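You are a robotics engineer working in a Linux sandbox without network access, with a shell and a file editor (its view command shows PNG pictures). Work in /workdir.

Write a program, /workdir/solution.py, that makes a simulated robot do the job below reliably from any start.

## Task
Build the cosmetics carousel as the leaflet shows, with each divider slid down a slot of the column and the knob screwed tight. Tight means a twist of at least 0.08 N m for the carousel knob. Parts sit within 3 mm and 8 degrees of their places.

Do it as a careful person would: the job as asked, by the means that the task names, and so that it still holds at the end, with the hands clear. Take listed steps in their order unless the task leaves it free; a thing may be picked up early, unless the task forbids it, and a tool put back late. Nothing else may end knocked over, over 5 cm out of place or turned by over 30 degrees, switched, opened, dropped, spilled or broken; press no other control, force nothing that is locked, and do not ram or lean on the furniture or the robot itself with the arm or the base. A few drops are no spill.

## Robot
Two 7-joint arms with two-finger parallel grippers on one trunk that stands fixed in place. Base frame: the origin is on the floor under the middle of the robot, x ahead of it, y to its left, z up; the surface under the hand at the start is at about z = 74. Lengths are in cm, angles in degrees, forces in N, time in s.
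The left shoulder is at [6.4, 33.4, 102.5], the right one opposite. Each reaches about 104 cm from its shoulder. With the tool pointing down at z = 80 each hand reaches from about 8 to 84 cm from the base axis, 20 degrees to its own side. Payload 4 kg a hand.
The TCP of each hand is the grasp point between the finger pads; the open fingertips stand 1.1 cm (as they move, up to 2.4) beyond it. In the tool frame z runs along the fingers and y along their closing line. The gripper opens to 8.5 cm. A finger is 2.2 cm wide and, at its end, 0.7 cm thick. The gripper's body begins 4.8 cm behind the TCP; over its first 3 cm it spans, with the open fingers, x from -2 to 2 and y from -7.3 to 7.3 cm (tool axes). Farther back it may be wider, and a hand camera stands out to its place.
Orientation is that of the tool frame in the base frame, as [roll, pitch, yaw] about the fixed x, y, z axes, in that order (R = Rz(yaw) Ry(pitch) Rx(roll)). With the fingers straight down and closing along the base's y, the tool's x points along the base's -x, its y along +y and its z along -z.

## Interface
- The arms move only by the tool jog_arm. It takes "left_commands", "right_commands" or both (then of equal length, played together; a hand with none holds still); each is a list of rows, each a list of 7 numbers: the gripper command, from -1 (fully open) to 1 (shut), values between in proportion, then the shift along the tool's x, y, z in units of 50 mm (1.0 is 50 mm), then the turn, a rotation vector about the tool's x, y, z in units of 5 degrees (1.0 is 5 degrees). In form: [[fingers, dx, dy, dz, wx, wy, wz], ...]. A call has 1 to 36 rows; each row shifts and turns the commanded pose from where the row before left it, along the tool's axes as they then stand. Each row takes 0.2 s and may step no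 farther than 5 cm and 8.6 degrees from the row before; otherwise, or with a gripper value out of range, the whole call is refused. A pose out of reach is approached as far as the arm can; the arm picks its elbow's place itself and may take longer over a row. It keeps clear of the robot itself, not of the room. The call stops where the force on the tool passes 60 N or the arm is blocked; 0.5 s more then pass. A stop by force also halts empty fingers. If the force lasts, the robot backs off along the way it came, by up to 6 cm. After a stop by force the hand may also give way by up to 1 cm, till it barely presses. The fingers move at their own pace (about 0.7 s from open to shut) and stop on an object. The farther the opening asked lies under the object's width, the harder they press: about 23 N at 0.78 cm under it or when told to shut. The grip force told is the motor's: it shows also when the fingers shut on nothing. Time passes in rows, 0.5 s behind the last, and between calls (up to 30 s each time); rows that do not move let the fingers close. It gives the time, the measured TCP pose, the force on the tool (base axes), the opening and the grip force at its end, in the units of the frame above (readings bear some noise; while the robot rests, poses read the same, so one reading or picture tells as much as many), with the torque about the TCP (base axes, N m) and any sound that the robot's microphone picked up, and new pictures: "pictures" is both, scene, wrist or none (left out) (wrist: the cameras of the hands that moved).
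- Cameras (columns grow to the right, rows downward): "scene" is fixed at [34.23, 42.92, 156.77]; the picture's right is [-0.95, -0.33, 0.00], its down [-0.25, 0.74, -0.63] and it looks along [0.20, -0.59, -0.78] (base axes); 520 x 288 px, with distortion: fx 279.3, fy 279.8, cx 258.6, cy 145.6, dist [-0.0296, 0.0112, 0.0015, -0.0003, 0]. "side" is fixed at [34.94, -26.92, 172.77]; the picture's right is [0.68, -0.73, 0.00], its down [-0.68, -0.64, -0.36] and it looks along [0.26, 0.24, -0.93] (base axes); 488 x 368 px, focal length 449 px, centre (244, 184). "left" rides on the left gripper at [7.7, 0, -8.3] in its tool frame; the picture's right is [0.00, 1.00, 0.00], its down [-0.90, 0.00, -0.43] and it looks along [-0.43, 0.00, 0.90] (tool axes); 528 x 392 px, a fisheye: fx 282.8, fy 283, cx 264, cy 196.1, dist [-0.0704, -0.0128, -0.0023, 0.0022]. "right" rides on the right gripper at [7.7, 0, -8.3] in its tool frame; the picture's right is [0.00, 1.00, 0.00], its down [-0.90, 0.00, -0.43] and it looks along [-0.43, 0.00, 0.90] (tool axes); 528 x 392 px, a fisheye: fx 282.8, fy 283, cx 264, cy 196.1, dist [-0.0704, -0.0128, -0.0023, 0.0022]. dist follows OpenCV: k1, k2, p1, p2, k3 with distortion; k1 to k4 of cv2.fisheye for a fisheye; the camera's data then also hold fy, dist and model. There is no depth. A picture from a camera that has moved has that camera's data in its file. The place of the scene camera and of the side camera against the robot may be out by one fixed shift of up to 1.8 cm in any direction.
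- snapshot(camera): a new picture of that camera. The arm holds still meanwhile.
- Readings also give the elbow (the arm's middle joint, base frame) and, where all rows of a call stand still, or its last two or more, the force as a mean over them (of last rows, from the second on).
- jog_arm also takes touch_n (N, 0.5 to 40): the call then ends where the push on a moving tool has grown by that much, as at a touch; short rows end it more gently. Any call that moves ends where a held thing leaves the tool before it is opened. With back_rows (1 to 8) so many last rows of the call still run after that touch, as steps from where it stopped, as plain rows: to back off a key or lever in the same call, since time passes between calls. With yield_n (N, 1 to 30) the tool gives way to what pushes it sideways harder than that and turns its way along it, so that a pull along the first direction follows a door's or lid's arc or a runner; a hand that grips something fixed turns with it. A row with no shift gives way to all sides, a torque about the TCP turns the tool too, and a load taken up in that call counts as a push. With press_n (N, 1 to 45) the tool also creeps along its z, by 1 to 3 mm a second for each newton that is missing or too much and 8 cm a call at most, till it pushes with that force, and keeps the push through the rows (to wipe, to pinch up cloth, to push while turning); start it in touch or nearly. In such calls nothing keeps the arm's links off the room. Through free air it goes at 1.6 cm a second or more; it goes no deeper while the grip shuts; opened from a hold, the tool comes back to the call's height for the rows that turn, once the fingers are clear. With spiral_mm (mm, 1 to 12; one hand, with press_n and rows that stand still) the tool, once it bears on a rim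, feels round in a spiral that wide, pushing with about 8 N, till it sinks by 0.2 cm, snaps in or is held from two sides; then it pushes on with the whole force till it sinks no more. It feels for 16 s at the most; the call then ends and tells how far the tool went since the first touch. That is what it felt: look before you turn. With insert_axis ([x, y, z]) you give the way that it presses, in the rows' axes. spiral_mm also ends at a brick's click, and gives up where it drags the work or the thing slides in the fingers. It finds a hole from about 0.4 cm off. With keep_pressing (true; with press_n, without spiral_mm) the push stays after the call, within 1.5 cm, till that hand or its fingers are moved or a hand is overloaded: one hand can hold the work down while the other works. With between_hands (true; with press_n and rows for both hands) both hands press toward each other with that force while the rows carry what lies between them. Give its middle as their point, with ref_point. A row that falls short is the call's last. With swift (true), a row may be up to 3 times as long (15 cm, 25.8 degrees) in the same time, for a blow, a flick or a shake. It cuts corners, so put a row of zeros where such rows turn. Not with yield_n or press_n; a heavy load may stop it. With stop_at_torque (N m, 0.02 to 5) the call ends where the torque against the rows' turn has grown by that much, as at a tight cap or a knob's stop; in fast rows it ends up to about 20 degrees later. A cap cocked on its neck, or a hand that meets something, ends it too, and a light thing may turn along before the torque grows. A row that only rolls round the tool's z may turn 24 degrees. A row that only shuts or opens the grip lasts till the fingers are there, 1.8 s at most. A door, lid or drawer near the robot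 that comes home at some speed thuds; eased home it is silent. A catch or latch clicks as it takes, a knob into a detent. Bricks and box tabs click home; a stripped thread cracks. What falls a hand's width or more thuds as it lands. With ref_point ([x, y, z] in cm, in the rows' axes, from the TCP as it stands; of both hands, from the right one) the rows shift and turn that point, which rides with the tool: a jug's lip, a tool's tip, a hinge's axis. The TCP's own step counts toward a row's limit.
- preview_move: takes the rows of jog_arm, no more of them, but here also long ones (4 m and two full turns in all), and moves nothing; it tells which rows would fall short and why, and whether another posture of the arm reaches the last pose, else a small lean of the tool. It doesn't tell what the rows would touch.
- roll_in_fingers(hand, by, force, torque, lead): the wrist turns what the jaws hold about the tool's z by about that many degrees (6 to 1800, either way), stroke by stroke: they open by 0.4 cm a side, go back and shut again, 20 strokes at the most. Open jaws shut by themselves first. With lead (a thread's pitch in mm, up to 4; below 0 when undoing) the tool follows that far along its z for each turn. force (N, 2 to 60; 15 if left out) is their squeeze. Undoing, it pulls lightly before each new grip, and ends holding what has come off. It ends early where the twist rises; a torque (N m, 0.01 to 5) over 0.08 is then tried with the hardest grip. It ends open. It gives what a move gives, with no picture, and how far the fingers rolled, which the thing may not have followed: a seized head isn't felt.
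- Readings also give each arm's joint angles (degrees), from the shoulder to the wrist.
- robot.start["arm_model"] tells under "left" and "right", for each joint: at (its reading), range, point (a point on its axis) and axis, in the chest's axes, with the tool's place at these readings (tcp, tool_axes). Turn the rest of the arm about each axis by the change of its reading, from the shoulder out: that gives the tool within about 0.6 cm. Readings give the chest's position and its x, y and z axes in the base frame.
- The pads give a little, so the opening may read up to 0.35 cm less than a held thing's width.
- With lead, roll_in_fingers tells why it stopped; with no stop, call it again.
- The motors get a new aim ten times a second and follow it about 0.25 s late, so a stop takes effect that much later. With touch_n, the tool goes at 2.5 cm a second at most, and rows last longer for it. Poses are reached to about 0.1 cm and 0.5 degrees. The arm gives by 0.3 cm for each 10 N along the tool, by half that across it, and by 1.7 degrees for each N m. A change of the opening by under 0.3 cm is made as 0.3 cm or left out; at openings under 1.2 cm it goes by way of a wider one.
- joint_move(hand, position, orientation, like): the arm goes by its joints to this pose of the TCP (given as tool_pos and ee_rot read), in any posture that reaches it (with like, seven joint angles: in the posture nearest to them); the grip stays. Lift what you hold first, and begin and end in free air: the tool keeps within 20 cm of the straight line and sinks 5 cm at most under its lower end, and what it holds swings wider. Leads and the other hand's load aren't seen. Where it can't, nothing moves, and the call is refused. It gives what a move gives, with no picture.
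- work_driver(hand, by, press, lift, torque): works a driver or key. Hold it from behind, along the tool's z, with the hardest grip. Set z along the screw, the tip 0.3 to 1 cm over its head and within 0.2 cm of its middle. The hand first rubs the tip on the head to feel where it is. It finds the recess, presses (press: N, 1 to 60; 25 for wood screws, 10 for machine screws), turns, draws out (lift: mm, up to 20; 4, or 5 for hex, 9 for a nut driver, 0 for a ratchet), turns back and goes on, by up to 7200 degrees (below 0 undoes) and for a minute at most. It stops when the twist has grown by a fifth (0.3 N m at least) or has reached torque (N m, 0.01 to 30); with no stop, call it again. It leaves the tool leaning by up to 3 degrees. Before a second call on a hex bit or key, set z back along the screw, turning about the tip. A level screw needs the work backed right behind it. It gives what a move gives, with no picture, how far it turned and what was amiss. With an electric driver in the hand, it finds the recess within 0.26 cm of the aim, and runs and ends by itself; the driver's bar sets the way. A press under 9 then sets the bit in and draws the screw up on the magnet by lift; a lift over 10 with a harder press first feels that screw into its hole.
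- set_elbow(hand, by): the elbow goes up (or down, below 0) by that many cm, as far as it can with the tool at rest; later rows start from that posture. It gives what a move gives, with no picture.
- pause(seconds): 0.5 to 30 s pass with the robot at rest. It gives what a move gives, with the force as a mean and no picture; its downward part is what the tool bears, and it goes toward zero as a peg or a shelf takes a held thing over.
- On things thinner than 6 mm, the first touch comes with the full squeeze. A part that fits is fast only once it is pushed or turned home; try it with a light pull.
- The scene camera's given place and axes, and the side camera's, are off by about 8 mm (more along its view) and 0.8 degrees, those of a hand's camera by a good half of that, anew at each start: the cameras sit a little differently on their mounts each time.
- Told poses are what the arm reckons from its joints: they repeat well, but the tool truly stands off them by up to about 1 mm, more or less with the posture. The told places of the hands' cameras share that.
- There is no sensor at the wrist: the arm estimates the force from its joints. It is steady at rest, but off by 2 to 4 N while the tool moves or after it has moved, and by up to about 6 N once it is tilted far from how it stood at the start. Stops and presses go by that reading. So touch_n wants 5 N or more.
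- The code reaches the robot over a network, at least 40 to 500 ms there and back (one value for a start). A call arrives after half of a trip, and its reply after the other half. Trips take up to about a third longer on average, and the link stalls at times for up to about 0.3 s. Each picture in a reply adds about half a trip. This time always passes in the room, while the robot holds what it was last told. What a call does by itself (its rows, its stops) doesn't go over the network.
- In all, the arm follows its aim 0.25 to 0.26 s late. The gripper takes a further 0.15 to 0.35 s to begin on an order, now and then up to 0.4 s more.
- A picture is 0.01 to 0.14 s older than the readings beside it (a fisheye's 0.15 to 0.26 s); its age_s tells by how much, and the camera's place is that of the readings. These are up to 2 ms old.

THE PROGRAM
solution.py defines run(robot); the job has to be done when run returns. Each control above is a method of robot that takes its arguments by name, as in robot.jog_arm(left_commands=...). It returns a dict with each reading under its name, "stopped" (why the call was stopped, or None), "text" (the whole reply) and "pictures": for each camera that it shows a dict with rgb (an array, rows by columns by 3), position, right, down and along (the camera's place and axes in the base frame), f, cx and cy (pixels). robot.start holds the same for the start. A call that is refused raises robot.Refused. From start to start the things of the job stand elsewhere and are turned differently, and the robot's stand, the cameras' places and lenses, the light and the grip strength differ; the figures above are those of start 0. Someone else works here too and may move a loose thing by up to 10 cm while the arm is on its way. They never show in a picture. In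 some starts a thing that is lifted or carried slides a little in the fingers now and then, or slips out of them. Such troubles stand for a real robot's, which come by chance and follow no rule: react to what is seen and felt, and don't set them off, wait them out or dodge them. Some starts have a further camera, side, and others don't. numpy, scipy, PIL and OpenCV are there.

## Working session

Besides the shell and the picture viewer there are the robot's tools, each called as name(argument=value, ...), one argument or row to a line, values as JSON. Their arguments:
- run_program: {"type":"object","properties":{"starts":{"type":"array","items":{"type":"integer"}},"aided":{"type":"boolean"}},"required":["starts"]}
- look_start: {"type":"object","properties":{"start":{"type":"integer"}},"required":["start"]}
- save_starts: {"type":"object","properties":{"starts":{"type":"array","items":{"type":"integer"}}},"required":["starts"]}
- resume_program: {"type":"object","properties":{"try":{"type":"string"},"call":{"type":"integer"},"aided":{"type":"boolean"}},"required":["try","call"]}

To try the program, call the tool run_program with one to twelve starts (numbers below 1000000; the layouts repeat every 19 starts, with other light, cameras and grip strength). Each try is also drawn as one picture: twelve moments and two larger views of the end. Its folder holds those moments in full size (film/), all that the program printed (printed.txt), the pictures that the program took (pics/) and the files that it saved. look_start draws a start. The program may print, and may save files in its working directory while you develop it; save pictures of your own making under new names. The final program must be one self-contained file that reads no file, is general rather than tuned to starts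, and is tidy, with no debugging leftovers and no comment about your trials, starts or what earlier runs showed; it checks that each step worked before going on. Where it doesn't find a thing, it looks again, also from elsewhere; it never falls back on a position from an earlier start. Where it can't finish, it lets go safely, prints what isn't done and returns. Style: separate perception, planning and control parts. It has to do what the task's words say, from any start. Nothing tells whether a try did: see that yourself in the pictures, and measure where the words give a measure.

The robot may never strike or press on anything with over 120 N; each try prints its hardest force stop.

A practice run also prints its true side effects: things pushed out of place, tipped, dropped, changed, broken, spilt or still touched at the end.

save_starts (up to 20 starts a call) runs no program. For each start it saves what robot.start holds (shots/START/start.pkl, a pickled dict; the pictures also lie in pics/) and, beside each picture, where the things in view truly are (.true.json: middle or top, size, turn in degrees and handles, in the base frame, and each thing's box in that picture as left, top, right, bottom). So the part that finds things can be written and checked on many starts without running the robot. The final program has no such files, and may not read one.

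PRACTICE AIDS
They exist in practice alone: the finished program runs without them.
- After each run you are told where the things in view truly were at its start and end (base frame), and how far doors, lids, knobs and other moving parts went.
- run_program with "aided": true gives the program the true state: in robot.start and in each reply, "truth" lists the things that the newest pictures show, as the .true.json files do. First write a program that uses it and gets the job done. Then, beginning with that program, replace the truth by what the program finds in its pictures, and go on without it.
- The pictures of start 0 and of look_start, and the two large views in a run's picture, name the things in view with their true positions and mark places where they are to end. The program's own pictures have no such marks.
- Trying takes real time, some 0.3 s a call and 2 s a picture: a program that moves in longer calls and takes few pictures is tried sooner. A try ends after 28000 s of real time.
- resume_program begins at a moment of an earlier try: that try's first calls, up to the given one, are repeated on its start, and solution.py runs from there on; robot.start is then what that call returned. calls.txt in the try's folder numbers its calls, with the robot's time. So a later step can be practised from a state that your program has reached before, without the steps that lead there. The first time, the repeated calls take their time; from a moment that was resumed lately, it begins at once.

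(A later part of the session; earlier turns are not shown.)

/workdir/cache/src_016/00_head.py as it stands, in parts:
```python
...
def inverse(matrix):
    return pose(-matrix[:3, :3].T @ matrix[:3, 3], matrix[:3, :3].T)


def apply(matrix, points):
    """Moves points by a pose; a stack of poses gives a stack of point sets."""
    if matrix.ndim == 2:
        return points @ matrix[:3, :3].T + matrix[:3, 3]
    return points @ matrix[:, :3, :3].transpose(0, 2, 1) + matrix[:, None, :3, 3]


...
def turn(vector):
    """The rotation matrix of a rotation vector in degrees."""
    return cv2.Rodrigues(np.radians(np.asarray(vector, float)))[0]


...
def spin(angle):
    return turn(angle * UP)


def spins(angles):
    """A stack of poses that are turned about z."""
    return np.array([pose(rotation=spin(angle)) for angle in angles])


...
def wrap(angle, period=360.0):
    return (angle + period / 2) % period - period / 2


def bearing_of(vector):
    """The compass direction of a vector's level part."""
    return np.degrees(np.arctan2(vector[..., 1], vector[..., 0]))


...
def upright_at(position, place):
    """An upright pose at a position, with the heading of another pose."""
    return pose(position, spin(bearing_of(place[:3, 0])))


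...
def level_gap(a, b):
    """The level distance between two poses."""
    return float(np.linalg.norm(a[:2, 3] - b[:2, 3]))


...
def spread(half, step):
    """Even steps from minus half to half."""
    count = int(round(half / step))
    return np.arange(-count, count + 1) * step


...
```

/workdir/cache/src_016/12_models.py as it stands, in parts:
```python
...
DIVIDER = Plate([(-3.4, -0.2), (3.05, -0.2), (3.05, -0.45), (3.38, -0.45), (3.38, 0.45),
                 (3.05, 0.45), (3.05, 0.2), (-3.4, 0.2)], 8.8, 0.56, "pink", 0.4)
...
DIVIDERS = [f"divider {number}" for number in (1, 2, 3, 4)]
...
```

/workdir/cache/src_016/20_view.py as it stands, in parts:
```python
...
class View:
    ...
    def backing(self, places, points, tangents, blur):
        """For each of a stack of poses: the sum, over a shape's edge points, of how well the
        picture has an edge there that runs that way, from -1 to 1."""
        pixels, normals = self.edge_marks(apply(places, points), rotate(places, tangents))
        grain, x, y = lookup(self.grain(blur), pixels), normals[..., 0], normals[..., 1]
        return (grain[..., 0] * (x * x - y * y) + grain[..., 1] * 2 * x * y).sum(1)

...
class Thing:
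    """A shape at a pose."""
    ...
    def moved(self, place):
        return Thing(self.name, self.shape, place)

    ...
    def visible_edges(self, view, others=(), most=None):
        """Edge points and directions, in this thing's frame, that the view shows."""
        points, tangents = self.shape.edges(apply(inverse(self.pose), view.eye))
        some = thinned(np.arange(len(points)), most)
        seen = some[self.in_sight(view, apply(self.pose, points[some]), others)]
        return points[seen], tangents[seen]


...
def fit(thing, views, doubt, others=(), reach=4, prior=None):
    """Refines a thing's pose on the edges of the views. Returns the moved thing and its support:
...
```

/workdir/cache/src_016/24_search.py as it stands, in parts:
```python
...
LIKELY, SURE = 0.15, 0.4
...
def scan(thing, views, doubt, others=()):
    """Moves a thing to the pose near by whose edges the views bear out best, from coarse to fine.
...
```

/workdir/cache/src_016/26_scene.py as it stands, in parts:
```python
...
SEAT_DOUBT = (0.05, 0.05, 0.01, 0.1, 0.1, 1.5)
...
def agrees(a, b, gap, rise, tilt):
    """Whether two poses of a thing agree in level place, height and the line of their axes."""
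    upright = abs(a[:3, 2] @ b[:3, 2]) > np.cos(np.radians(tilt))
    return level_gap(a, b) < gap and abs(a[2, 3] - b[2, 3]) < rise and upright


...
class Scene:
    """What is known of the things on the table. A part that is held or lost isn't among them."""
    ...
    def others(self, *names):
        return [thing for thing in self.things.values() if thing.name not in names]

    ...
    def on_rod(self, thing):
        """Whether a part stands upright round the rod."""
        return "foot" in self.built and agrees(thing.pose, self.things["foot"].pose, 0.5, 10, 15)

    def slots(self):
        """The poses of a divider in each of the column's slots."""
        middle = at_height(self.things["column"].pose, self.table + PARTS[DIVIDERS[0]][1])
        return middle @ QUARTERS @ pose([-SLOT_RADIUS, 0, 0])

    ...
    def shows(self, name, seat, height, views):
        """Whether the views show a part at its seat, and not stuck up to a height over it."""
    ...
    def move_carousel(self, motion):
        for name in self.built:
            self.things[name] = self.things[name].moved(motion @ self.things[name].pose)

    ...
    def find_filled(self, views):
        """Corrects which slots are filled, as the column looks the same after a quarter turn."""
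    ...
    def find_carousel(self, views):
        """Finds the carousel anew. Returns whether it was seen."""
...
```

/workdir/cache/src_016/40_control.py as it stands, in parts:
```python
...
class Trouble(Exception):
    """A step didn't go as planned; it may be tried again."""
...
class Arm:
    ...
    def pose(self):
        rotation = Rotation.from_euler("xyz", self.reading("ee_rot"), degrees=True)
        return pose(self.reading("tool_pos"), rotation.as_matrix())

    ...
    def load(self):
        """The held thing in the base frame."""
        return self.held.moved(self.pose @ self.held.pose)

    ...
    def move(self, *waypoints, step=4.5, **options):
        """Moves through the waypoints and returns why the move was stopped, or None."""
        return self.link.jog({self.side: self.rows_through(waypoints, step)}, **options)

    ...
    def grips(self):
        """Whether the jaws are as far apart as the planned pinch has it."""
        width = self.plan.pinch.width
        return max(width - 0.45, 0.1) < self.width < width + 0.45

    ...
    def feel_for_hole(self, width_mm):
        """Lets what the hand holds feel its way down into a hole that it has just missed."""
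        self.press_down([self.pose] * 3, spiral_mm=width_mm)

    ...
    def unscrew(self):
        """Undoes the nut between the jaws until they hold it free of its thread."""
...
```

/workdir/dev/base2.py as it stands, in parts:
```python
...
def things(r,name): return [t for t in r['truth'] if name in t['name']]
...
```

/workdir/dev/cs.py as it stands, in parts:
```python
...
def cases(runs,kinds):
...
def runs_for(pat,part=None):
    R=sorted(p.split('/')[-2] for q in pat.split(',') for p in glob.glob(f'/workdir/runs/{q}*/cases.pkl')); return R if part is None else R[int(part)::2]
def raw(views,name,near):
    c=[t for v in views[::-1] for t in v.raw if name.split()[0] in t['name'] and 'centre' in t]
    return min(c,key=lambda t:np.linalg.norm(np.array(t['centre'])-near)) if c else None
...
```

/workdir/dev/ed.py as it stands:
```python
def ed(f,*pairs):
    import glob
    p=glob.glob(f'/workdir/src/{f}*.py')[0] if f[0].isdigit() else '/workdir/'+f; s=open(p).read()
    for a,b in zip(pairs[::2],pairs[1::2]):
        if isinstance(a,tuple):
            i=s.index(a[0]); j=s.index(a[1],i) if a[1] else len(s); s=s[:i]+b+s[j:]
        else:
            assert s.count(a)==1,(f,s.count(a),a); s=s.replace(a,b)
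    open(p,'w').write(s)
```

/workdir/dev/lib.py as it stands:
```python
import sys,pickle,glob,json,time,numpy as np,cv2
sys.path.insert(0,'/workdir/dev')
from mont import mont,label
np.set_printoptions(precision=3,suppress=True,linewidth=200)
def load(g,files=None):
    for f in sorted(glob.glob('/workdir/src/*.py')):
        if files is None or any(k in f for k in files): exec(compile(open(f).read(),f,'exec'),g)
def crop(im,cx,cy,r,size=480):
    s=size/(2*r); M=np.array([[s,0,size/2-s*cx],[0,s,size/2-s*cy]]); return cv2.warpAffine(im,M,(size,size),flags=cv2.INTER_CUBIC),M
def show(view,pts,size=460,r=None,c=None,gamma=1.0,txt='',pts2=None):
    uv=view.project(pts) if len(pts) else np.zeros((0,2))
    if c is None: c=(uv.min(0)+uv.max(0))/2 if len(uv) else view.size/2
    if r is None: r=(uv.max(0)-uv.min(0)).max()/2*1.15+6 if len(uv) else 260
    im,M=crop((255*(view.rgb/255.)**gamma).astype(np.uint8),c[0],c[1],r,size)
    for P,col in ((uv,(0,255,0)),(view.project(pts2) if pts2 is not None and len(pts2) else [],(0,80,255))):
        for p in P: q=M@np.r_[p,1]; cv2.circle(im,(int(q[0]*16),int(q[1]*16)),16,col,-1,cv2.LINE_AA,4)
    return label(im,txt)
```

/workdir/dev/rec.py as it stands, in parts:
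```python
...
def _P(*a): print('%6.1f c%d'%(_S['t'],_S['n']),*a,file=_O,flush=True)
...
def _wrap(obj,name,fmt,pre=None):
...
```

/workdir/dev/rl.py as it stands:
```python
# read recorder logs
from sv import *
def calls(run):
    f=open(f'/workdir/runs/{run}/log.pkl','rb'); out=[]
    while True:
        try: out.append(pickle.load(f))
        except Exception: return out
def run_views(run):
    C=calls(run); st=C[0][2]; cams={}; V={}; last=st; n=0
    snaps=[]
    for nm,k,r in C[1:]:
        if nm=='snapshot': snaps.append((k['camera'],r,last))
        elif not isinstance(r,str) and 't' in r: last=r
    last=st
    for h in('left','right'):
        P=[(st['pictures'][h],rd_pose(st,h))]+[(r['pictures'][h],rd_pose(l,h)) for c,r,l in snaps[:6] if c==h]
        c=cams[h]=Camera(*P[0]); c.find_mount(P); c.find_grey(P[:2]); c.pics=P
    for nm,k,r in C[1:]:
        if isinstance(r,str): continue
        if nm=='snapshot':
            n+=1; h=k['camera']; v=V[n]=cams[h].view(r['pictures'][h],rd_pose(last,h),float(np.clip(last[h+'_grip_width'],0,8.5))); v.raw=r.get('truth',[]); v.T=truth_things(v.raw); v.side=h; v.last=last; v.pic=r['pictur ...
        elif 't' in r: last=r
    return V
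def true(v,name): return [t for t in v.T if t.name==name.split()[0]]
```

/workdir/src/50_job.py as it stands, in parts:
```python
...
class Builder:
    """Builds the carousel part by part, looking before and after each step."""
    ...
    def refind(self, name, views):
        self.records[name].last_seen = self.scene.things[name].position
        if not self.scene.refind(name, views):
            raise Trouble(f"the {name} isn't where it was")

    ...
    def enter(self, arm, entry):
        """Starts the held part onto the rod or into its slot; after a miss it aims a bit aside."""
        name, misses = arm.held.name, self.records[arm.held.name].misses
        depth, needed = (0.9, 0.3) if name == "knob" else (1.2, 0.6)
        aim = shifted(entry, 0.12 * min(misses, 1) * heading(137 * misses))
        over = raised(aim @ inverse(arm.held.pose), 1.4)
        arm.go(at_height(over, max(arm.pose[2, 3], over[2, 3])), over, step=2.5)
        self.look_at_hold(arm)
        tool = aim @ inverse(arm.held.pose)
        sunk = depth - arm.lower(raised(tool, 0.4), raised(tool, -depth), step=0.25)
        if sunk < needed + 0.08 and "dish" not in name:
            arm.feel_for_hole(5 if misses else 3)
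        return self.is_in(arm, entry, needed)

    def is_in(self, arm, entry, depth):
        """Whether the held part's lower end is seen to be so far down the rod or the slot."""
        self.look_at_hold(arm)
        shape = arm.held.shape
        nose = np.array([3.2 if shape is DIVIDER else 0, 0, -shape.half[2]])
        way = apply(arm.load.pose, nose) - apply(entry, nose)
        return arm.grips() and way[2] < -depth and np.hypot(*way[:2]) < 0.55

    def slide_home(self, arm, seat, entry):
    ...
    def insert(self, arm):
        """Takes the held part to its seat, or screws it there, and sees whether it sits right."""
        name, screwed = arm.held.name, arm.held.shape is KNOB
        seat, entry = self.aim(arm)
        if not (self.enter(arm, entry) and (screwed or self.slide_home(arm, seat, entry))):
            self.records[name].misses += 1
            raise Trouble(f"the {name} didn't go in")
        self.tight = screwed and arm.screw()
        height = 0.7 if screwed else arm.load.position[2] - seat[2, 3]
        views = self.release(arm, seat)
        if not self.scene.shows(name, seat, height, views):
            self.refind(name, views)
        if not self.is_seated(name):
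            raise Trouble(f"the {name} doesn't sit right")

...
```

```bash
cd /workdir; python3 - <<'E'
import sys; sys.path.insert(0,'dev')
from ed import ed
ed('50', '(0.9, 0.3) if name == "knob"', '(0.9, 0.17) if name == "knob"',
"""        nose = np.array([3.2 if shape is DIVIDER else 0, 0, -shape.half[2]])
        way = apply(arm.load.pose, nose) - apply(entry, nose)
        return arm.grips() and way[2] < -depth and np.hypot(*way[:2]) < 0.55
""", """        ahead, leeway = (3.2, 0.55) if shape is DIVIDER else (0.0, 1.0)
        nose = np.array([ahead, 0, -shape.half[2]])
        way = apply(arm.load.pose, nose) - apply(entry, nose)
        return arm.grips() and way[2] < -depth and np.hypot(*way[:2]) < leeway
""",
"""            self.records[name].misses += 1
            raise Trouble(f"the {name} didn't go in")
""", """            self.records[name].misses += 1
            if screwed and arm.grips():
                arm.unscrew()  # the thread may have caught all the same
            raise Trouble(f"the {name} didn't go in")
""",
"""        if not self.scene.shows(name, seat, height, views):
            self.refind(name, views)
""", """        if not self.scene.shows(name, seat, height, views):
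            self.scene.find_carousel(views)
            self.refind(name, views)
""")
ed('26', 'self.things["foot"].pose, 0.5, 10, 15)', 'self.things["foot"].pose, 1.0, 10, 15)')
E
ls runs | tr '\n' ' '; cat dev/mk.sh; ls dev; ls runs/*/cases.pkl | wc -l; cat runs/014_start39/printed.txt | tail -30 | cut -c1-160; cat src/24_search.py
```

```text
002_start1 003_start0 003_start10 003_start13 003_start14 004_start13 004_start15 004_start3 004_start4 004_start7 005_start13 005_start15 005_start3 005_start7 006_start19 006_start20 006_start21 006_start22 006_start23 006_start24 006_start25 006_start26 006_start27 006_start28 006_start29 006_start30 007_start28 007_start31 007_start32 007_start33 007_start34 007_start35 007_start36 007_start37 008_start19 008_start21 008_start22 008_start25 009_start21 010_start19 010_start20 010_start21 010_start22 010_start24 010_start25 010_start28 010_start29 011_start21 011_start24 011_start29 011_start38 011_start43 011_start47 012_start21 013_start29 013_start38 013_start43 013_start47 014_start39 014_start40 015_start41 015_start42 016_start100 016_start102 016_start104 016_start105 017_start106 017_start108 017_start109 017_start114 017_start115 017_start117 018_start101 018_start103 018_start107 018_start110 018_start111 018_start112 018_start113 018_start116 018_start118 # usage: mk.sh [python settings]  -> solution.py with recorder
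cd /workdir; (cat src/*.py; echo; echo "$1"; cat dev/rec.py; [ -n "$2" ] && cat $2) > solution.py; python3 -c "import ast;ast.parse(open('solution.py').read())" && python3 -m pyflakes solution.py 2>/dev/null | head
a1.py
ba.py
base.py
base2.py
c1.py
cal1.py
cal_0.0.pkl
cal_0.5.pkl
crop.py
cs.py
drops.py
drops2.py
e1.py
e2.py
e3.py
ed.py
ends.py
f1.py
f2.py
f3.py
fingers.pkl
fingers0.01.pkl
fingers0.6.pkl
ih.py
l.sh
lib.py
m2.py
mk.sh
mont.py
noroll.py
ov1.py
ov2.py
ov3.py
p1.py
p2.sh
p3.sh
p4.py
p5.py
pc.py
plan_view.py
pm.py
probe.py
r1.py
rec.py
replay.py
rl.py
sv.py
t1.py
t10.py
t11.py
t12.py
t13.py
t14.py
t15.py
t16.py
t17.py
t18.py
t19.py
t2.py
t20.py
t21.py
t22.py
t23.py
t24.py
t25.py
t26.py
t3.py
t4.py
t5.py
t6.py
t7.py
t8.py
t9.py
u1.py
u2.py
u3.py
u4.py
u5.py
u6.py
unused.py
up.py
v.sh
w.sh
x1.py
14
ready to roll
# ==================================================================================================
# Perception: finding things
# ==================================================================================================

# A way to rest: pitched about y, then tilted about x, then turned to any of the headings.
Rest = collections.namedtuple("Rest", "tilt headings pitch", defaults=([0], 0))


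def tilted(tilts, step, pitches=(0,)):
    return [Rest(tilt, range(0, 360, step), pitch) for tilt in tilts for pitch in pitches]


# How each shape usually rests.
RESTS = {
    **dict.fromkeys((FOOT, BEARING, WASHER, LARGE_DISH, SMALL_DISH), [Rest(0)]),
    COLUMN: [Rest(0, range(0, 90, 15)), Rest(90, range(0, 180, 15)), *tilted((25, 45, 65), 20)],
    DIVIDER: [Rest(0, range(0, 180, 15)), Rest(90, range(0, 180, 15))],
    KNOB: [Rest(0), Rest(180), Rest(73, range(0, 360, 30)), Rest(90, range(15, 360, 30))],
    BOARD: [Rest(0, range(-24, 25, 4))],
    LEAFLET: [Rest(90, range(-24, 25, 4))],
}
# How else it may rest after a fall.
TUMBLES = {
    **dict.fromkeys((BEARING, WASHER), tilted((20, 45, 70, 90), 30)),
    **dict.fromkeys((LARGE_DISH, SMALL_DISH), [Rest(180), *tilted((12, 25, 40), 30)]),
    FOOT: tilted((12, 62), 20),
    COLUMN: tilted((12, 78), 20),
    DIVIDER: tilted((0, 20, 40, 60, 77), 15, (0, 45, 90, 135)),
    KNOB: tilted((25, 50, 120, 150), 30),
}
# Turns after which a shape looks nearly the same.
TWINS = {DIVIDER: (0, 180)}
# The scores from which a find is believed, and from which no better one is sought.
LIKELY, SURE = 0.15, 0.4
JITTER = np.vstack([np.zeros(6), np.random.default_rng(1).normal(size=(160, 6))])


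@functools.lru_cache(maxsize=None)
def halo(shape, gap):
    """Points that hover about the gap off a shape's surface."""
    cloud = np.random.default_rng(2).uniform(-1, 1, (30000, 3)) * (shape.half + 1.5 * gap)
    return cloud[np.abs(shape.distance(cloud) - gap) < 0.35 * gap][:1000]


class Volume:
    """A block of space in cells, less what the scenery takes, and where each view shows them."""

    def __init__(self, views, low, high, cell, scenery=()):
        self.views, self.low, self.cell = views, np.asarray(low, float), cell
        axes = [np.arange(a, b, cell) for a, b in zip(low, high)]
        self.points = grid(*axes).reshape(*map(len, axes), 3)
        self.pixels = [view.project(self.points).astype(np.float32) for view in views]
        self.free = np.all([thing.distance(self.points) > 0 for thing in scenery], axis=0)

    def tally(self, colour, explained=()):
        """For each cell: how many views show it in the colour, and how many show it at all."""
        coloured, shown = 0, 0
        for view, pixels in zip(self.views, self.pixels):
            mask = view.clear().copy()
            for thing in explained:
                corners = view.project(thing.skin()).astype(np.int32)
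                cv2.fillConvexPoly(mask, cv2.convexHull(corners), 0)
            both = lookup(np.dstack([mask * view.likeness(colour), mask]), pixels)
            coloured, shown = coloured + both[..., 0], shown + both[..., 1]
        return coloured, shown

    def match(self, share, offsets):
        """The mean share at offsets (level ones, and heights), for each place of the floor plan."""
        cells = np.round((offsets - [0, 0, self.low[2]]) / self.cell).astype(int)
        cells = cells[(cells[:, 2] >= 0) & (cells[:, 2] < share.shape[0])]
        total = np.zeros(share.shape[1:], np.float32)
        for x, y, z in cells:
            to, source = (tuple(slice(max(sign * step, 0), max(size + min(sign * step, 0), 0))
                                for step, size in zip((x, y), total.shape)) for sign in (-1, 1))
            total[to] += share[z][source]
        return total / max(len(cells), 1)

    def peaks(self, share, shape, rotation, level):
        """The places on a level, with their scores, at which a turned shape would cover its colour
        and have none of it round about."""
        skin, outer = shape.skin @ rotation.T, halo(shape, 1.6) @ rotation.T
        lift, top = (level - skin[:, 2].min()) * UP, self.points[0, 0, -1, 2]
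        inside, outside = (
            self.match(share, thinned(points[(points[:, 2] < top) & (points[:, 2] >= level)], 120))
            for points in (skin + lift, outer[outer[:, 2] < skin[:, 2].max()] + lift))
        score = inside - (1.2 if shape.radius < 15 else 0.6) * outside
        best = (score == ndimage.maximum_filter(score, 5)) & (score > max(0.3 * score.max(), 0.03))
        return [(score[i, j], pose(self.points[i, j, 0] * [1, 1, 0] + lift, rotation))
                for i, j in np.argwhere(best)]

    def guesses(self, shape, rests, levels, others):
        """The likeliest poses of a shape by colour alone, in any of the rests and levels."""
        explained = [other for other in others if other.shape.colour == shape.colour]
        coloured, shown = self.tally(shape.colour, explained)
        share = np.ascontiguousarray((self.free * coloured / (shown + 1.0)).transpose(2, 0, 1))
        found, kept = [], []
        for rest, level in itertools.product(rests, levels):
            for angle in rest.headings:
                rotation = spin(angle) @ turn(rest.tilt * X) @ turn(rest.pitch * Y)
                found += [(*peak, rest) for peak in self.peaks(share, shape, rotation, level)]
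        found.sort(key=lambda guess: -guess[0])
        for score, place, rest in found:
            if score < 0.4 * found[0][0] or len(kept) == 30:
                break
            same = [p for r, p in kept if r is rest]
            near = [p for p in same if np.linalg.norm(p[:3, 3] - place[:3, 3]) < 2.5]
            if len(same) < 6 and len(near) < 3 and not any(alike(p, place, 2.5, 22) for p in near):
                kept.append((rest, place))
        return [place for _, place in kept]


def edge_on(thing, view, angle):
    """Whether a view shows a small ring so flatly that any straight edge would look like it."""
    elevation = 90 - angle_between(view.eye - thing.position, thing.axis)
    return thing.shape in (WASHER, BEARING) and abs(elevation) < angle


def best_views(thing, views, others, count):
    """Those of the views that show a thing best."""
    points, worth = thinned(thing.skin(), 60), []
    for view in views:
        hidden = any(other.hides(thing.position[None], view.eye)[0] for other in others)
        shown = lookup(view.clear(), view.project(points)).mean() * (not edge_on(thing, view, 18))
        worth.append(shown ** 2 * view.scale(thing.position) * (1 - 0.7 * hidden))
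    return [views[i] for i in np.argsort(worth)[::-1][:count] if worth[i] > 0.3 * max(worth)]


def scan(thing, views, doubt, others=()):
    """Moves a thing to the pose near by whose edges the views bear out best, from coarse to fine.
    Returns it with the mean evidence of its edges."""
    edges = [(view, *thing.visible_edges(view, others, 260)) for view in views]
    place, way = thing.pose, max(doubt[:3])
    for size in (1.0, 0.6, 0.35, 0.2):
        steps = JITTER * doubt * size
        places = shifted(np.tile(place, (len(steps), 1, 1)), steps[:, :3])
        turns = Rotation.from_rotvec(steps[:, 3:], degrees=True).as_matrix()
        places[:, :3, :3] = turns @ place[:3, :3]
        score = np.zeros(len(steps))
        for view, points, tangents in edges:
            pixels = 0.45 * size * way * view.scale(thing.position)
            blur = 2 ** int(np.clip(np.round(np.log2(pixels)), 0, 3))
            score += view.backing(places, points, tangents, blur)
        place = places[score.argmax()]
    return thing.moved(place), score.max() / (sum(len(points) for _, points, _ in edges) + 100)


def tint(thing, views, others=()):
    """How much better a thing's colour fills its outline than the surroundings, up to 1."""
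    inside, outside = [[0.0]], [[0.0]]
    for view in views:
        likeness = view.likeness(thing.shape.colour)
        points = thinned(thing.skin(), 200)
        inside.append(lookup(likeness, view.project(points[thing.in_sight(view, points, others)])))
        points = apply(thing.pose, halo(thing.shape, 0.5)[:300])
        pixels = view.project(points)
        behind = points + 2 * thing.shape.radius * unit(points - view.eye)
        beside = ~thing.hides(behind, view.eye, -0.2)
        outside.append(lookup(likeness, pixels[beside & (lookup(view.clear(), pixels) > 0.5)]))
    return float(np.hstack(inside).mean() - 0.6 * np.hstack(outside).mean())


def rest_doubt(thing):
    """How far a guess by colour may be off."""
    if thing.shape in (BOARD, LEAFLET):
        return np.array([1.2, 1.2, 0.02, 0.02, 0.02, 2])
    slanted = np.abs(thing.pose[2, :3]).max() < 0.985
    tilt = 9 if slanted else 4 if thing.shape in (LARGE_DISH, SMALL_DISH, KNOB) else 1
    return np.array([0.6, 0.6, 0.45, tilt, tilt, 12 if thing.shape is KNOB else 7])


def identify(name, shape, places, views, others):
    """Fits a shape from each of the guessed places; returns the best thing and its score."""
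    rough = []
    for place in places:
        thing = Thing(name, shape, place)
        near = [other for other in others if other.distance(thing.position) < 12]
        chosen = best_views(thing, views, near, 4)
        rough.append((*scan(thing, chosen[:3], rest_doubt(thing), near), thing, chosen, near))
    best, best_score = None, 0.0
    for thing, _, guess, chosen, near in sorted(rough, key=lambda entry: -entry[1])[:5]:
        for start, twin in itertools.product((thing, guess), spins(TWINS.get(shape, [0]))):
            found, support = fit(start.moved(start.pose @ twin), chosen, rest_doubt(guess), near,
                                 prior=guess.pose @ twin)
            score = support * np.sqrt(max(tint(found, chosen, near) + 0.05, 0))
            if (score > best_score and not any(edge_on(found, view, 14) for view in chosen)
                    and all(other.distance(found.skin()).min() > -0.9 for other in near)):
                best, best_score = found, score
    return best, best_score


def pursue(name, shape, places, views, others):
    """Like identify, but a doubtful find is tried again from poses round about it."""
    thing, score = identify(name, shape, places, views, others)
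    if thing and score < SURE:
        steps = 2.4 * rest_doubt(thing)[0] * QUARTERS[:, :3, 0]
        second = identify(name, shape, [shifted(thing.pose, step) for step in steps], views, others)
        return max((thing, score), second, key=lambda find: find[1])
    return thing, score
```

```bash
cd /workdir; cat dev/rec.py; cat dev/l.sh; ls runs/*/cases.pkl | tr '\n' ' '; cd dev; cat > u7.py <<'E'
from rl import *
run=sys.argv[1]; n=0; prev=None
for nm,k,x in calls(run)[1:]:
    if isinstance(x,str): continue
    n+=1
    if nm!='snapshot': continue
    T=x.get('truth',[]); col=[t for t in T if 'column' in t['name'] and 'centre' in t and abs(t['centre'][2]-81.4)<.15]
    if not col: continue
    c=col[0]; e=[]
    for t in T:
        if 'divider' in t['name'] and 'centre' in t and abs(t['centre'][2]-81.3)<.25 and np.hypot(*(np.array(t['centre'])-c['centre'])[:2])<5.2:
            e.append(round(wrap(t['yaw']-c['yaw'],90)))
    sd=[np.round(t['centre']) for t in T if 'small' in t['name'] and 'centre' in t]
    if e and e!=prev: print(n,round(c['yaw']),e,sd); prev=e
E
python3 u7.py 014_start39; grep -h "Trouble\|trouble" ../runs/014_start39/*.txt | head -20; ls ../runs/014_start39
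```

```text
# ---- development recorder
import pickle as _pk, time as _tm, traceback as _tb, os as _os
np.set_printoptions(precision=2,suppress=True,linewidth=250)
_O=open(_os.environ.get('OUT','out.txt'),'w'); _S={'t':0,'n':0,'p':0,'truth':[],'t0':_tm.time()}
def _P(*a): print('%6.1f c%d'%(_S['t'],_S['n']),*a,file=_O,flush=True)
def _fp(T): return '%s %s'%(T[:3,3].round(2),facing_angles(T[:3,:3]).round(1))
def _ft(t): return 'None' if t is None else '%s %s tilt%.1f az%.0f yaw%.1f'%(t.name,t.position.round(2),angle_between(t.axis,UP),bearing_of(t.axis),bearing_of(t.pose[:3,0]))
def _tr(name,near=None):
    k=name.split()[0]; c=[t for t in _S['truth'] if k in t['name'] and 'centre' in t]
    if near is not None: c=sorted(c,key=lambda t:np.linalg.norm(np.array(t['centre'])-near))[:1]
    return ' '.join('TRUE %s y%s t%s'%(t['centre'],t['yaw'],t['tilt']) for t in c)
class _Rob:
    def __init__(s,robot):
        s.r=robot; s.start=robot.start; s.Refused=robot.Refused; s.f=open(_os.environ.get('LOG','log.pkl'),'wb'); _pk.dump(('start',{},dict(robot.start)),s.f)
    def __getattr__(s,name):
        def f(**k):
            try: r=getattr(s.r,name)(**k)
            except s.Refused as e: _P('REFUSED',name,e); _pk.dump((name,k,str(e)),s.f); raise
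            _S['n']+=1; _S['t']=r.get('t',_S['t'])
            if name=='snapshot': _S['p']+=1; _S['truth']=r.get('truth',[])
            _pk.dump((name,k,dict(r)),s.f); s.f.flush()
            if name not in('snapshot','preview_move','set_elbow'):
                h=k.get('hand') or ('left' if 'left_commands' in k else 'right'); o={a:b for a,b in k.items() if 'commands' not in a and a!='hand'}
                _P('  .',name[:4],h[0],len(k.get(h+'_commands',[])),o or '',r[h+'_tool_pos'],'F',r[h+'_force'],'w',r[h+'_grip_width'],'j',np.round(r[h+'_joint angles']).astype(int),(r['stopped'] or '')[:90], ('TEXT '+' '.join(l for l in r['text'].split('\n') if not l.startswith(('left_','right_','t:','chest')))[:400]) if 'spiral_mm' in k or name!='jog_arm' else '')
            return r
        return f
def _wrap(obj,name,fmt,pre=None):
    g=obj is None; f=globals()[name] if g else getattr(obj,name)
    def w(*a,**k):
        if pre: _P(pre(*a,**k))
        r=f(*a,**k)
        if fmt and fmt(r,*a,**k): _P(fmt(r,*a,**k))
        return r
    if g: globals()[name]=w
    else: setattr(obj,name,w)
_wrap(None,'identify',lambda r,name,*a:' id %.2f %s %s'%(r[1],_ft(r[0]),_tr(name,r[0].position if r[0] else None)) if _S['p']>6 else ' s %s %.2f'%(name,r[1]))
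_wrap(None,'find_in_hand',lambda r,h,v,o:' hand d%s rot%s world %s t%.0f %s'%((r.position-h.position).round(2),turn_vector(r.pose[:3,:3]@h.pose[:3,:3].T).round(1),apply(v.tool,r.position).round(2),angle_between(v.tool[:3,:3]@r.axis,UP),_tr(h.name,apply(v.tool,r.position))))
_wrap(Scene,'shows',lambda r,s,n,p,h,v:' shows %s %s %s'%(r,p[:3,3].round(2),_tr(n,p[:3,3])))
_wrap(Scene,'find_rod',lambda r,s,v:' rod %s stack %s %s'%(r,s.things['foot'].position.round(2),_tr('foot')))
_wrap(Scene,'find_turn',lambda r,s,v:' turn %s %s'%(_ft(s.things['column']),_tr('column')) if 'column' in s.built else '')
_wrap(Planner,'next_move',lambda r,s,n,*a:'plan %s %s'%(n,r and '%s %s final=%s'%(r.arm.side,_fp(r.tool),r.goal.final)))
_wrap(Builder,'aim',lambda r,s,a:'aim seat %s'%r[0][:3,3].round(2))
_wrap(Builder,'regain',None,lambda s,t:'TROUBLE %s'%t)
_wrap(Builder,'hunt',None,lambda s,n:'HUNT %s'%n)
_wrap(Arm,'lower',lambda r,a,*g,**k:' lower left %.2f'%r)
_wrap(Arm,'look',lambda r,a:' look #%d %s'%(_S['p'],_fp(r.tool)))
class _Stop(Exception): pass
STOP_AFTER=globals().get('STOP_AFTER')
_adv=Builder.advance
def _advance(s,name):
    if STOP_AFTER in s.scene.built: raise _Stop
    if name!=_S.get('name'): _S['name']=name; _P('=====',name,'real',round(_tm.time()-_S['t0']))
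    _adv(s,name)
Builder.advance=_advance
_wrap(Planner,'drag',lambda r,s,t,n:'DRAG %s'%(r and (r[0].side,_fp(r[1]),r[2]),))
_run=run
def run(robot):
    try: _run(_Rob(robot))
    except _Stop: pass
    except Exception: _P('CRASH',_tb.format_exc()); print('CRASH')
    _P('END real',round(_tm.time()-_S['t0']))
_C=open(_os.environ.get('CASES','cases.pkl'),'wb')
def _th(t): return None if t is None else (t.name,t.pose.copy())
def _case(kind,views,**k): _pk.dump(dict(kind=kind,call=_S['n'],views=[(getattr(v,'n',None),_th(v.held)) for v in views],**k),_C); _C.flush()
def _state(s): return dict(things=[_th(t) for t in s.things.values()],built=list(s.built))
_lk=Arm.look
def _look(a): v=_lk(a); v.n=_S['p']; return v
Arm.look=_look
def _rec(obj,name,before):
    g=obj is None; f=globals()[name] if g else getattr(obj,name)
    def w(*a): before(*a); return f(*a)
    if g: globals()[name]=w
    else: setattr(obj,name,w)
_rec(None,'find_in_hand',lambda h,v,o=(),*x:_case('hand',[v],held=_th(h),others=[_th(t) for t in o]))
_rec(Scene,'shows',lambda s,n,p,h,v:_case('shows',v,name=n,place=p.copy(),height=h,**_state(s)))
_rec(Scene,'refind',lambda s,n,v:_case('refind',v,name=n,**_state(s)))
_rec(Scene,'find_carousel',lambda s,v:_case('carousel',v,**_state(s)))
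_rec(Scene,'search',lambda s,n,vol,*h:_case('search',vol.views,name=n,low=vol.low,high=vol.points[-1,-1,-1],cell=vol.cell,**_state(s)))
# l.sh run from to : condensed log between call numbers
awk -v a=$2 -v b=$3 '{n=substr($2,2)+0; if(n>=a && n<=b) print}' runs/$1/out.txt | grep -vE "look #|${4:-. jog_ . [0-9]+  \[.*[^d]..........$}|lower left|rod True|aim seat|HUNT" | sed -E 's/^ *[0-9.]+ //; s/ +/ /g; s/\[ /[/g; s/ \]/]/g; s/, /,/g; s/stopped in row.*the force on the tool changed.*/TOUCH/; s/\{.touch_n.: 7.0\}/T/; s/\. jog_ //; s/ j \[[^]]*\]//; s/.insert_axis[^}]*\}//' | awk '{k=$1 $2; if($2=="id"){ if(k!=pk && last) print last; if(k!=pk||$3>bs){last=$0;bs=$3} } else {if(last)print last; last=""; print}; pk=k}' | cut -c1-170
runs/011_start21/cases.pkl runs/011_start24/cases.pkl runs/011_start29/cases.pkl runs/011_start38/cases.pkl runs/011_start43/cases.pkl runs/011_start47/cases.pkl runs/013_start29/cases.pkl runs/013_start38/cases.pkl runs/013_start43/cases.pkl runs/013_start47/cases.pkl runs/014_start39/cases.pkl runs/014_start40/cases.pkl runs/015_start41/cases.pkl runs/015_start42/cases.pkl 279 2 [-5] [array([ 72., -12.,  76.])]
320 2 [0, -5] [array([ 72., -12.,  76.])]
332 -34 [8, 0] [array([ 72., -12.,  76.])]
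344 -30 [10, -3] [array([ 72., -12.,  76.])]
355 -35 [0, 1] [array([ 72., -12.,  76.])]
369 -36 [1, 2] [array([ 72., -12.,  76.])]
385 -43 [-9, 8] [array([ 72., -12.,  76.])]
398 -36 [-5, 2] [array([ 72., -12.,  76.])]
430 -35 [0, 2] [array([ 72., -12.,  76.])]
443 -34 [-1, 2] [array([ 72., -12.,  76.])]
480 -34 [0, 2] [array([54., -5., 80.])]
506 -39 [-10, 8] [array([40.,  7., 90.])]
588 -37 [-8, 4] [array([44.,  0., 87.])]
calls.txt
cases.pkl
film
film.png
log.pkl
out.txt
pics
printed.txt
solution.py
```

```bash
cd /workdir/dev; sed -n 20,40p rl.py; cat > u8.py <<'E'
from cs import *
import time
def twists(S,views):
    col=S.things['column']; out={}
    column,sup=fit(col,views,SEAT_DOUBT,S.others('column'))
    for name in [n for n in S.built if n in DIVIDERS]:
        th=S.things[name]; head=pose(apply(th.pose,3.2*X)); others=S.others(name); angles=spread(16,1)
        places=head@spins(angles)@inverse(head)@th.pose
        sc=sum(v.backing(places,*th.visible_edges(v,others),1) for v in views)
        f,s2=fit(th.moved(places[sc.argmax()]),views,SEAT_DOUBT,others)
        out[name]=(wrap(bearing_of(f.pose[:3,0])-bearing_of(column.pose[:3,0]),90),s2,f)
    return out,sup,column
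for c in cases(runs_for('011,013,014,015',sys.argv[1]),['shows']):
    if c['name'] not in DIVIDERS or not any(n in DIVIDERS for n in c['built']): continue
    S=c['scene']; V=c['views']; t0=time.process_time(); out,sup,column=twists(S,V)
    tc=raw(V,'column',column.position); o=[]
    for n,(a,s,f) in out.items():
        t=raw(V,n,f.position); o.append('%5.1f (%4.1f) s%.2f'%(a,wrap(t['yaw']-tc['yaw'],90) if t and tc and np.linalg.norm(f.position-t['centre'])<2 else np.nan,s))
    print(c['id'],'col %.2f err %.1f |'%(sup,wrap(bearing_of(column.pose[:3,0])-tc['yaw'],90) if tc else np.nan),' | '.join(o),flush=True)
E
(timeout 500 python3 u8.py 0 > /tmp/a0 2>&1 & timeout 500 python3 u8.py 1 > /tmp/a1 2>&1; wait); cat /tmp/a0 /tmp/a1
```

```text
        if nm=='snapshot':
            n+=1; h=k['camera']; v=V[n]=cams[h].view(r['pictures'][h],rd_pose(last,h),float(np.clip(last[h+'_grip_width'],0,8.5))); v.raw=r.get('truth',[]); v.T=truth_things(v.raw); v.side=h; v.last=last; v.pic=r['pictures'][h]; v.cam=cams[h]; v.reply=r
        elif 't' in r: last=r
    return V
def true(v,name): return [t for t in v.T if t.name==name.split()[0]]
11_21/139 col 0.56 err -0.4 |  -1.8 (-2.0) s0.51
11_21/161 col 0.48 err 0.4 |  -1.6 (-1.0) s0.50 |   0.4 ( 1.0) s0.42
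11_21/182 col 0.50 err -0.1 |  -1.3 (-2.0) s0.38 |   0.1 ( 0.0) s0.60 |  -0.7 (-1.0) s0.53
11_29/273 col 0.59 err 0.1 |  -1.2 (-3.0) s0.39
11_29/307 col 0.36 err -0.1 |  -3.2 (-4.0) s0.34
11_29/328 col 0.44 err 0.3 |  -3.2 (-3.0) s0.38 |   1.8 ( 2.0) s0.44
11_29/358 col 0.45 err -0.2 |  -4.2 (-3.0) s0.43 |   1.8 ( 2.0) s0.46 |   2.5 ( 1.0) s0.44
11_43/141 col 0.53 err -0.2 |   0.1 ( 0.0) s0.50
11_43/176 col 0.47 err 0.3 |  -1.0 (-1.0) s0.48 |  -0.7 ( 0.0) s0.48
11_43/199 col 0.51 err -0.4 |  -0.3 (-1.0) s0.46 |  -1.3 (-1.0) s0.46 |  -0.4 (-1.0) s0.57
13_29/163 col 0.47 err -0.3 |   2.0 ( 2.0) s0.42
13_29/185 col 0.39 err 0.0 |   2.4 ( 2.0) s0.43 |  -0.4 ( 0.0) s0.43
13_29/239 col 0.44 err 0.3 |   1.6 ( 2.0) s0.20 |   0.4 ( 0.0) s0.32 |  -0.2 ( 1.0) s0.38
13_43/148 col 0.52 err -0.3 |   0.6 ( 0.0) s0.54
13_43/172 col 0.42 err -0.6 |   1.4 ( 0.0) s0.29 |  -0.4 ( 0.0) s0.44
13_43/196 col 0.48 err -0.6 |   0.1 (-1.0) s0.50 |  -0.3 (-1.0) s0.46 |  -1.1 (-2.0) s0.51
14_39/322 col 0.63 err -0.0 |  -4.3 (-5.0) s0.44
15_41/229 col 0.53 err -0.1 |  -0.8 ( 0.0) s0.35
15_41/303 col 0.53 err -0.0 |  -0.4 ( 0.0) s0.48 |  -1.2 (-1.0) s0.51
11_24/139 col 0.59 err 0.3 |   1.3 ( 2.0) s0.55
11_24/162 col 0.53 err -0.5 |  -0.4 (-1.0) s0.48 |  -2.4 (-2.0) s0.53
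11_24/185 col 0.52 err 0.4 |  -0.2 ( 0.0) s0.54 |  -0.8 (-1.0) s0.41 |  -1.0 (-1.0) s0.62
13_38/235 col 0.47 err 0.1 |  -2.9 (-2.0) s0.41
13_38/257 col 0.40 err -0.4 |  -2.4 (-3.0) s0.41 |  -1.9 (-2.0) s0.30
13_38/280 col 0.45 err 0.5 |  -1.8 (-1.0) s0.43 |  -0.4 ( 0.0) s0.41 |  -0.7 ( 0.0) s0.34
13_47/162 col 0.50 err 0.2 |  -0.5 ( 0.0) s0.49
13_47/184 col 0.44 err 0.5 |  -0.1 ( 1.0) s0.45 |  -0.4 ( 0.0) s0.45
13_47/232 col 0.44 err 0.2 |  -1.2 (-1.0) s0.46 |  -0.5 (-1.0) s0.41 |  -0.1 ( 0.0) s0.48
14_40/298 col 0.35 err 0.6 |  -3.0 (-1.0) s0.38
14_40/441 col 0.47 err 0.3 |   0.4 ( 1.0) s0.42 |   1.6 ( 2.0) s0.28 | -16.8 ( nan) s0.00
15_42/224 col 0.58 err 0.3 |   1.6 ( 2.0) s0.47
15_42/278 col 0.55 err 0.1 |  -0.5 ( 0.0) s0.51 |  -2.4 ( 0.0) s0.32
```

```bash
cd /workdir; python3 - <<'E'
import sys; sys.path.insert(0,'dev')
from ed import ed
ed('26', """        place = self.things[name].pose
        seats = [seat for seat in self.seats(name) if agrees(place, seat, 0.4, 0.45, 6)]
""", """        place, gap = self.things[name].pose, 0.28 if name in DIVIDERS else 0.4
        seats = [seat for seat in self.seats(name) if agrees(place, seat, gap, 0.45, 6)]
""",
"""    def is_filled(self, slot):
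        return any(level_gap(slot, self.things[name].pose) < 2
                   for name in self.built if name in DIVIDERS)
""", """    def built_dividers(self):
        return [self.things[name] for name in self.built if name in DIVIDERS]

    def is_filled(self, slot):
        return any(level_gap(slot, divider.pose) < 2 for divider in self.built_dividers())
""",
("    def find_filled(self, views):", "    def find_carousel(self, views):"),
'''    def find_filled(self, views):
        """Corrects which slots are filled, as the column looks the same after a quarter turn."""
        dividers, others = self.built_dividers(), self.others(*DIVIDERS)
        if dividers:
            scores = [fit(Thing("divider", DIVIDER, slot), views, SEAT_DOUBT, others)[1]
                      + 0.1 * self.is_filled(slot) for slot in self.slots()]
            for divider, slot in zip(dividers, self.slots()[np.argsort(scores)[::-1]]):
                divider.pose = slot

    def fit_swing(self, divider, views):
        """Fits a divider that may have swung about its head, as far as the slot's play allows."""
        head, others = pose(apply(divider.pose, DIVIDER_HEAD * X)), self.others(divider.name)
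        places = head @ spins(spread(14, 1)) @ inverse(head) @ divider.pose
        scores = sum(view.backing(places, *divider.visible_edges(view, others), 1)
                     for view in views)
        return fit(divider.moved(places[scores.argmax()]), views, SEAT_DOUBT, others)

    def find_askew(self, views):
        """Looks for a built-in divider that stands askew to the column. The worst one counts as
        loose again, and its name is returned."""
        def swing(divider):
            return abs(wrap(bearing_of(divider.pose[:3, 0]) - bearing_of(seen.pose[:3, 0]), 90))

        column = self.things["column"]
        rough, _ = scan(column, views, SEAT_DOUBT * np.r_[np.ones(5), 2.5], self.others("column"))
        seen, sureness = fit(rough, views, SEAT_DOUBT, self.others("column"))
        fits = [self.fit_swing(divider, views) for divider in self.built_dividers()]
        clear = [divider for divider, support in fits if min(support, sureness) > 1.5 * LIKELY]
        worst = max(clear, key=swing, default=None)
        if worst is None or swing(worst) < MOST_SWING:
            return None
        column.pose, self.things[worst.name] = upright_at(column.position, seen.pose), worst
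        self.built.remove(worst.name)
        return worst.name

''',
"""SEAT_DOUBT = (0.05, 0.05, 0.01, 0.1, 0.1, 1.5)
""", """MOST_SWING = 5.5  # of a divider in its slot; this takes its middle 3 mm aside
SEAT_DOUBT = np.array([0.05, 0.05, 0.01, 0.1, 0.1, 1.5])
""")
ed('12', "SLOT_RADIUS = 4.4\n", "# How far a seated divider's middle is from the rod, and from its own head.\nSLOT_RADIUS, DIVIDER_HEAD = 4.4, 3.2\n")
ed('50', "(3.2, 0.55) if shape is DIVIDER", "(DIVIDER_HEAD, 0.55) if shape is DIVIDER",
"""            raise Trouble(f"the {name} doesn't sit right")
""", """            raise Trouble(f"the {name} doesn't sit right")
        if name in DIVIDERS:
            self.check_dividers(views)

    def check_dividers(self, views):
        \"\"\"When the last divider is in: has one that was knocked askew meanwhile set anew.\"\"\"
        if len(self.scene.built_dividers()) == len(DIVIDERS) - 1 and self.reseats < len(DIVIDERS):
            name = self.scene.find_askew(views)
            if name:
                print(f"The {name} stands askew and is set anew.")
                self.reseats += 1
""",
"        self.tight = False\n", "        self.reseats, self.tight = 0, False\n")
E
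cat src/*.py > /tmp/s.py; python3 -m pyflakes /tmp/s.py; awk 'length>100' src/*.py; cd dev; head -30 sv.py; cat noroll.py; cat > u9.py <<'E'
from cs import *
import time
for c in cases(runs_for('011,013,014,015',sys.argv[1]),['shows']):
    if c['name'] not in DIVIDERS or not any(n in DIVIDERS for n in c['built']): continue
    V=c['views']; o=[]
    for err in (0,5,-6):
        S=copy.deepcopy(c['scene']) if 0 else Scene(); S.things={k:t.moved(t.pose.copy()) for k,t in c['scene'].things.items()}; S.built=list(c['built'])
        m=pose(S.things['foot'].position); S.move_carousel(m@pose(rotation=spin(err))@inverse(m))
        column=S.things['column']; rough,_=scan(column,V,SEAT_DOUBT*np.r_[np.ones(5),2.5],S.others('column')); seen,su=fit(rough,V,SEAT_DOUBT,S.others('column'))
        tc=raw(V,'column',column.position); o.append('%.1f s%.2f %s'%(wrap(bearing_of(seen.pose[:3,0])-tc['yaw'],90),su,S.find_askew(V)))
    print(c['id'],' | '.join(o),flush=True)
E
(timeout 500 python3 u9.py 0 > /tmp/a0 2>&1 & timeout 500 python3 u9.py 1 > /tmp/a1 2>&1; wait); cat /tmp/a0 /tmp/a1
```

```text
# recorded surveys
from lib import *
import os
load(globals(),['00_','10_','12_','20_','22_','24_','26_','28_','30_','32_','34_'])
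sys.path.insert(0,'/workdir'); from tools_truth import truth
def rd_pose(r,h): return pose(r[h+'_tool_pos'],Rotation.from_euler('xyz',r[h+'_ee_rot'],degrees=True).as_matrix())
NAMES={'foot':FOOT,'bearing':BEARING,'large':LARGE_DISH,'column':COLUMN,'divider':DIVIDER,'small':SMALL_DISH,'washer':WASHER,'knob':KNOB,'board':BOARD,'leaflet':LEAFLET}
def truth_things(tr):
    out={}
    for t in tr:
        for k,sh in NAMES.items():
            if k in t['name']:
                c=np.array(t['centre'],float); R=spin(t['yaw']+{'divider':180,'board':90,'leaflet':90}.get(k,0))
                if k=='leaflet': R=R@turn([90,0,0])
                elif not t.get('tilt'): c[2]=t['foot_top_z'][0]+sh.half[2]
                if k=='board': c[2]=74.45
                th=Thing(k,sh,pose(c,R)); th.tilt=t.get('tilt',0); out[k,tuple(c.round(0))]=th
    return list(out.values())
def survey_log(n):
    f=sorted(glob.glob(f'/workdir/runs/00[67]_start{n}/log.pkl'))[-1]; L=pickle.load(open(f,'rb')); st=L[0]; cams={}; views=[]
    for h in('left','right'):
        P=[st['pictures'][h]]+[r['pictures'][h] for r in L[1:] if r['cam']==h]
        c=cams[h]=Camera(P[0],rd_pose(st,h)); P=[(p,told_pose(p)@inverse(c.told_mount)) for p in P]; c.pics=P; c.find_mount(P[:2]); c.find_grey(P[:2]); views+=[c.view(*p) for p in P]
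    return st,cams,views,truth_things(sum([r['truth'] for r in L],[]))
def _noroll(*a): _P('READY TO ROLL'); print('ready to roll'); raise _Stop
Arm.roll=_noroll
11_21/139 -0.4 s0.56 None | -0.4 s0.56 None | -0.4 s0.56 None
11_21/161 0.5 s0.47 None | 0.4 s0.46 None | 0.4 s0.49 None
11_21/182 -0.1 s0.50 None | -0.2 s0.50 None | -0.1 s0.49 None
11_29/273 0.3 s0.60 None | 0.2 s0.59 None | 0.3 s0.59 None
11_29/307 -0.2 s0.36 None | -0.4 s0.36 None | -0.2 s0.35 None
11_29/328 0.3 s0.44 None | 0.2 s0.41 None | 0.3 s0.44 None
11_29/358 -0.1 s0.45 None | -0.2 s0.44 None | -0.2 s0.48 None
11_43/141 -0.2 s0.53 None | -0.1 s0.52 None | -0.2 s0.54 None
11_43/176 0.3 s0.47 None | 0.3 s0.45 None | 0.4 s0.45 None
11_43/199 -0.4 s0.52 None | -0.3 s0.49 None | -0.4 s0.52 None
13_29/163 -0.3 s0.46 None | -0.3 s0.47 None | -0.4 s0.46 None
13_29/185 0.1 s0.39 None | 0.0 s0.38 None | 0.0 s0.40 None
13_29/239 0.4 s0.43 None | 0.2 s0.44 None | 0.4 s0.44 None
13_43/148 -0.3 s0.52 None | -0.3 s0.52 None | -0.3 s0.52 None
13_43/172 -0.6 s0.43 None | -0.6 s0.42 None | -0.7 s0.42 None
13_43/196 -0.6 s0.48 None | -0.5 s0.48 None | -0.6 s0.48 None
14_39/322 0.0 s0.63 None | 0.0 s0.63 None | 0.0 s0.63 None
15_41/229 -0.1 s0.53 None | -0.0 s0.53 None | -0.0 s0.53 None
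15_41/303 0.0 s0.53 None | 0.2 s0.53 None | 0.1 s0.50 None
11_24/139 0.3 s0.59 None | 0.4 s0.59 None | 0.3 s0.60 None
11_24/162 -0.4 s0.53 None | -0.5 s0.51 None | -0.4 s0.53 None
11_24/185 0.4 s0.52 None | 0.4 s0.52 None | 0.5 s0.51 None
13_38/235 0.1 s0.46 None | 0.1 s0.46 None | 0.1 s0.47 None
13_38/257 -0.3 s0.41 None | -0.2 s0.40 None | -0.3 s0.40 None
13_38/280 0.6 s0.45 None | 0.5 s0.44 None | 0.6 s0.44 None
13_47/162 0.3 s0.50 None | 0.2 s0.50 None | 0.2 s0.50 None
13_47/184 0.6 s0.44 None | 0.6 s0.44 None | 0.6 s0.43 None
13_47/232 0.2 s0.45 None | 0.2 s0.45 None | 0.2 s0.43 None
14_40/298 1.2 s0.34 None | 1.0 s0.34 None | 1.1 s0.34 None
14_40/441 0.3 s0.47 None | 0.2 s0.46 None | 0.5 s0.47 None
15_42/224 0.2 s0.58 None | 0.3 s0.58 None | 0.2 s0.58 None
15_42/278 0.1 s0.54 None | 0.2 s0.55 None | 0.0 s0.52 None
python3.13: No module named pyflakes
```

```bash
cd /workdir; python3 - <<'E'
import sys; sys.path.insert(0,'dev')
from ed import ed
ed('26', """SEAT_DOUBT = np.array([0.05, 0.05, 0.01, 0.1, 0.1, 1.5])
""", """SEAT_DOUBT = (0.05, 0.05, 0.01, 0.1, 0.1, 1.5)
TURN_DOUBT = np.array([0.05, 0.05, 0.01, 0.1, 0.1, 4.0])
""",
"""        column = self.things["column"]
        rough, _ = scan(column, views, SEAT_DOUBT * np.r_[np.ones(5), 2.5], self.others("column"))
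        seen, sureness = fit(rough, views, SEAT_DOUBT, self.others("column"))
""", """        column, others = self.things["column"], self.others("column")
        seen, sureness = fit(scan(column, views, TURN_DOUBT, others)[0], views, SEAT_DOUBT, others)
""")
E
cat > dev/twist.py <<'E'
_T={'n':0,'fake':False,'knob':0}
_rel=Builder.release
def _release(s,arm,place):
    if arm.held.name in DIVIDERS and arm.plan.goal.final:
        _T['n']+=1
        if _T['n'] in (1,4):
            head=pose(apply(place,3.2*X)); _P('TWIST')
            arm.move(*[head@pose(rotation=spin(a))@inverse(head)@arm.pose for a in (4,8,11)],step=0.3)
            _T['fake']=_T['n']==4
    return _rel(s,arm,place)
Builder.release=_release
_sh=Scene.shows
def _shows(s,*a):
    r=_sh(s,*a); f,_T['fake']=_T['fake'],False
    return r or f
Scene.shows=_shows
_ii=Builder.is_in
def _is_in(s,arm,*a):
    r=_ii(s,arm,*a); _P('is_in',r)
    if arm.held.name=='knob':
        _T['knob']+=1
        if _T['knob']==1: arm.feel_for_hole(3); _P('FORCED MISS'); return False
    return r
Builder.is_in=_is_in
_wrap(Scene,'find_askew',lambda r,s,v:'ASKEW %s %s'%(r,[(t['name'],t['yaw']) for t in _S['truth'] if 'divider' in t['name'] or 'column' in t['name']]))
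E
sh dev/mk.sh "" dev/twist.py; python3 dev/unused.py
```

```text
unused ['_']
undefined set()
attrs {'T', 'uniform', 'sort', 'headings', 'from_rotvec', 'max', 'join', 'transpose', 'from_matrix', 'snapshot', 'append', 'astype', 'inv', 'as_rotvec', 'argmax', 'norm', 'any', 'pop', 'fromkeys', 'as_matrix', 'argmin', 'as_euler', 'mean', '_replace', 'tolist', 'items', 'min', 'reverse', 'ndim', 'Refused', 'accumulate', 'reshape', 'final', 'default_rng', 'suppress', 'svd', 'dataclass', 'normal', 'permutation', 'from_euler', 'namedtuple', 'get', 'remove', 'solve', 'sum'}
spacing 'u_cache(maxsize=None)\ndef hand_skin(width):\n '
spacing 'u_cache(maxsize=None)\ndef halo(shape, gap):\n '
spacing 'dataclasses.dataclass\nclass Record:\n    """What'
```

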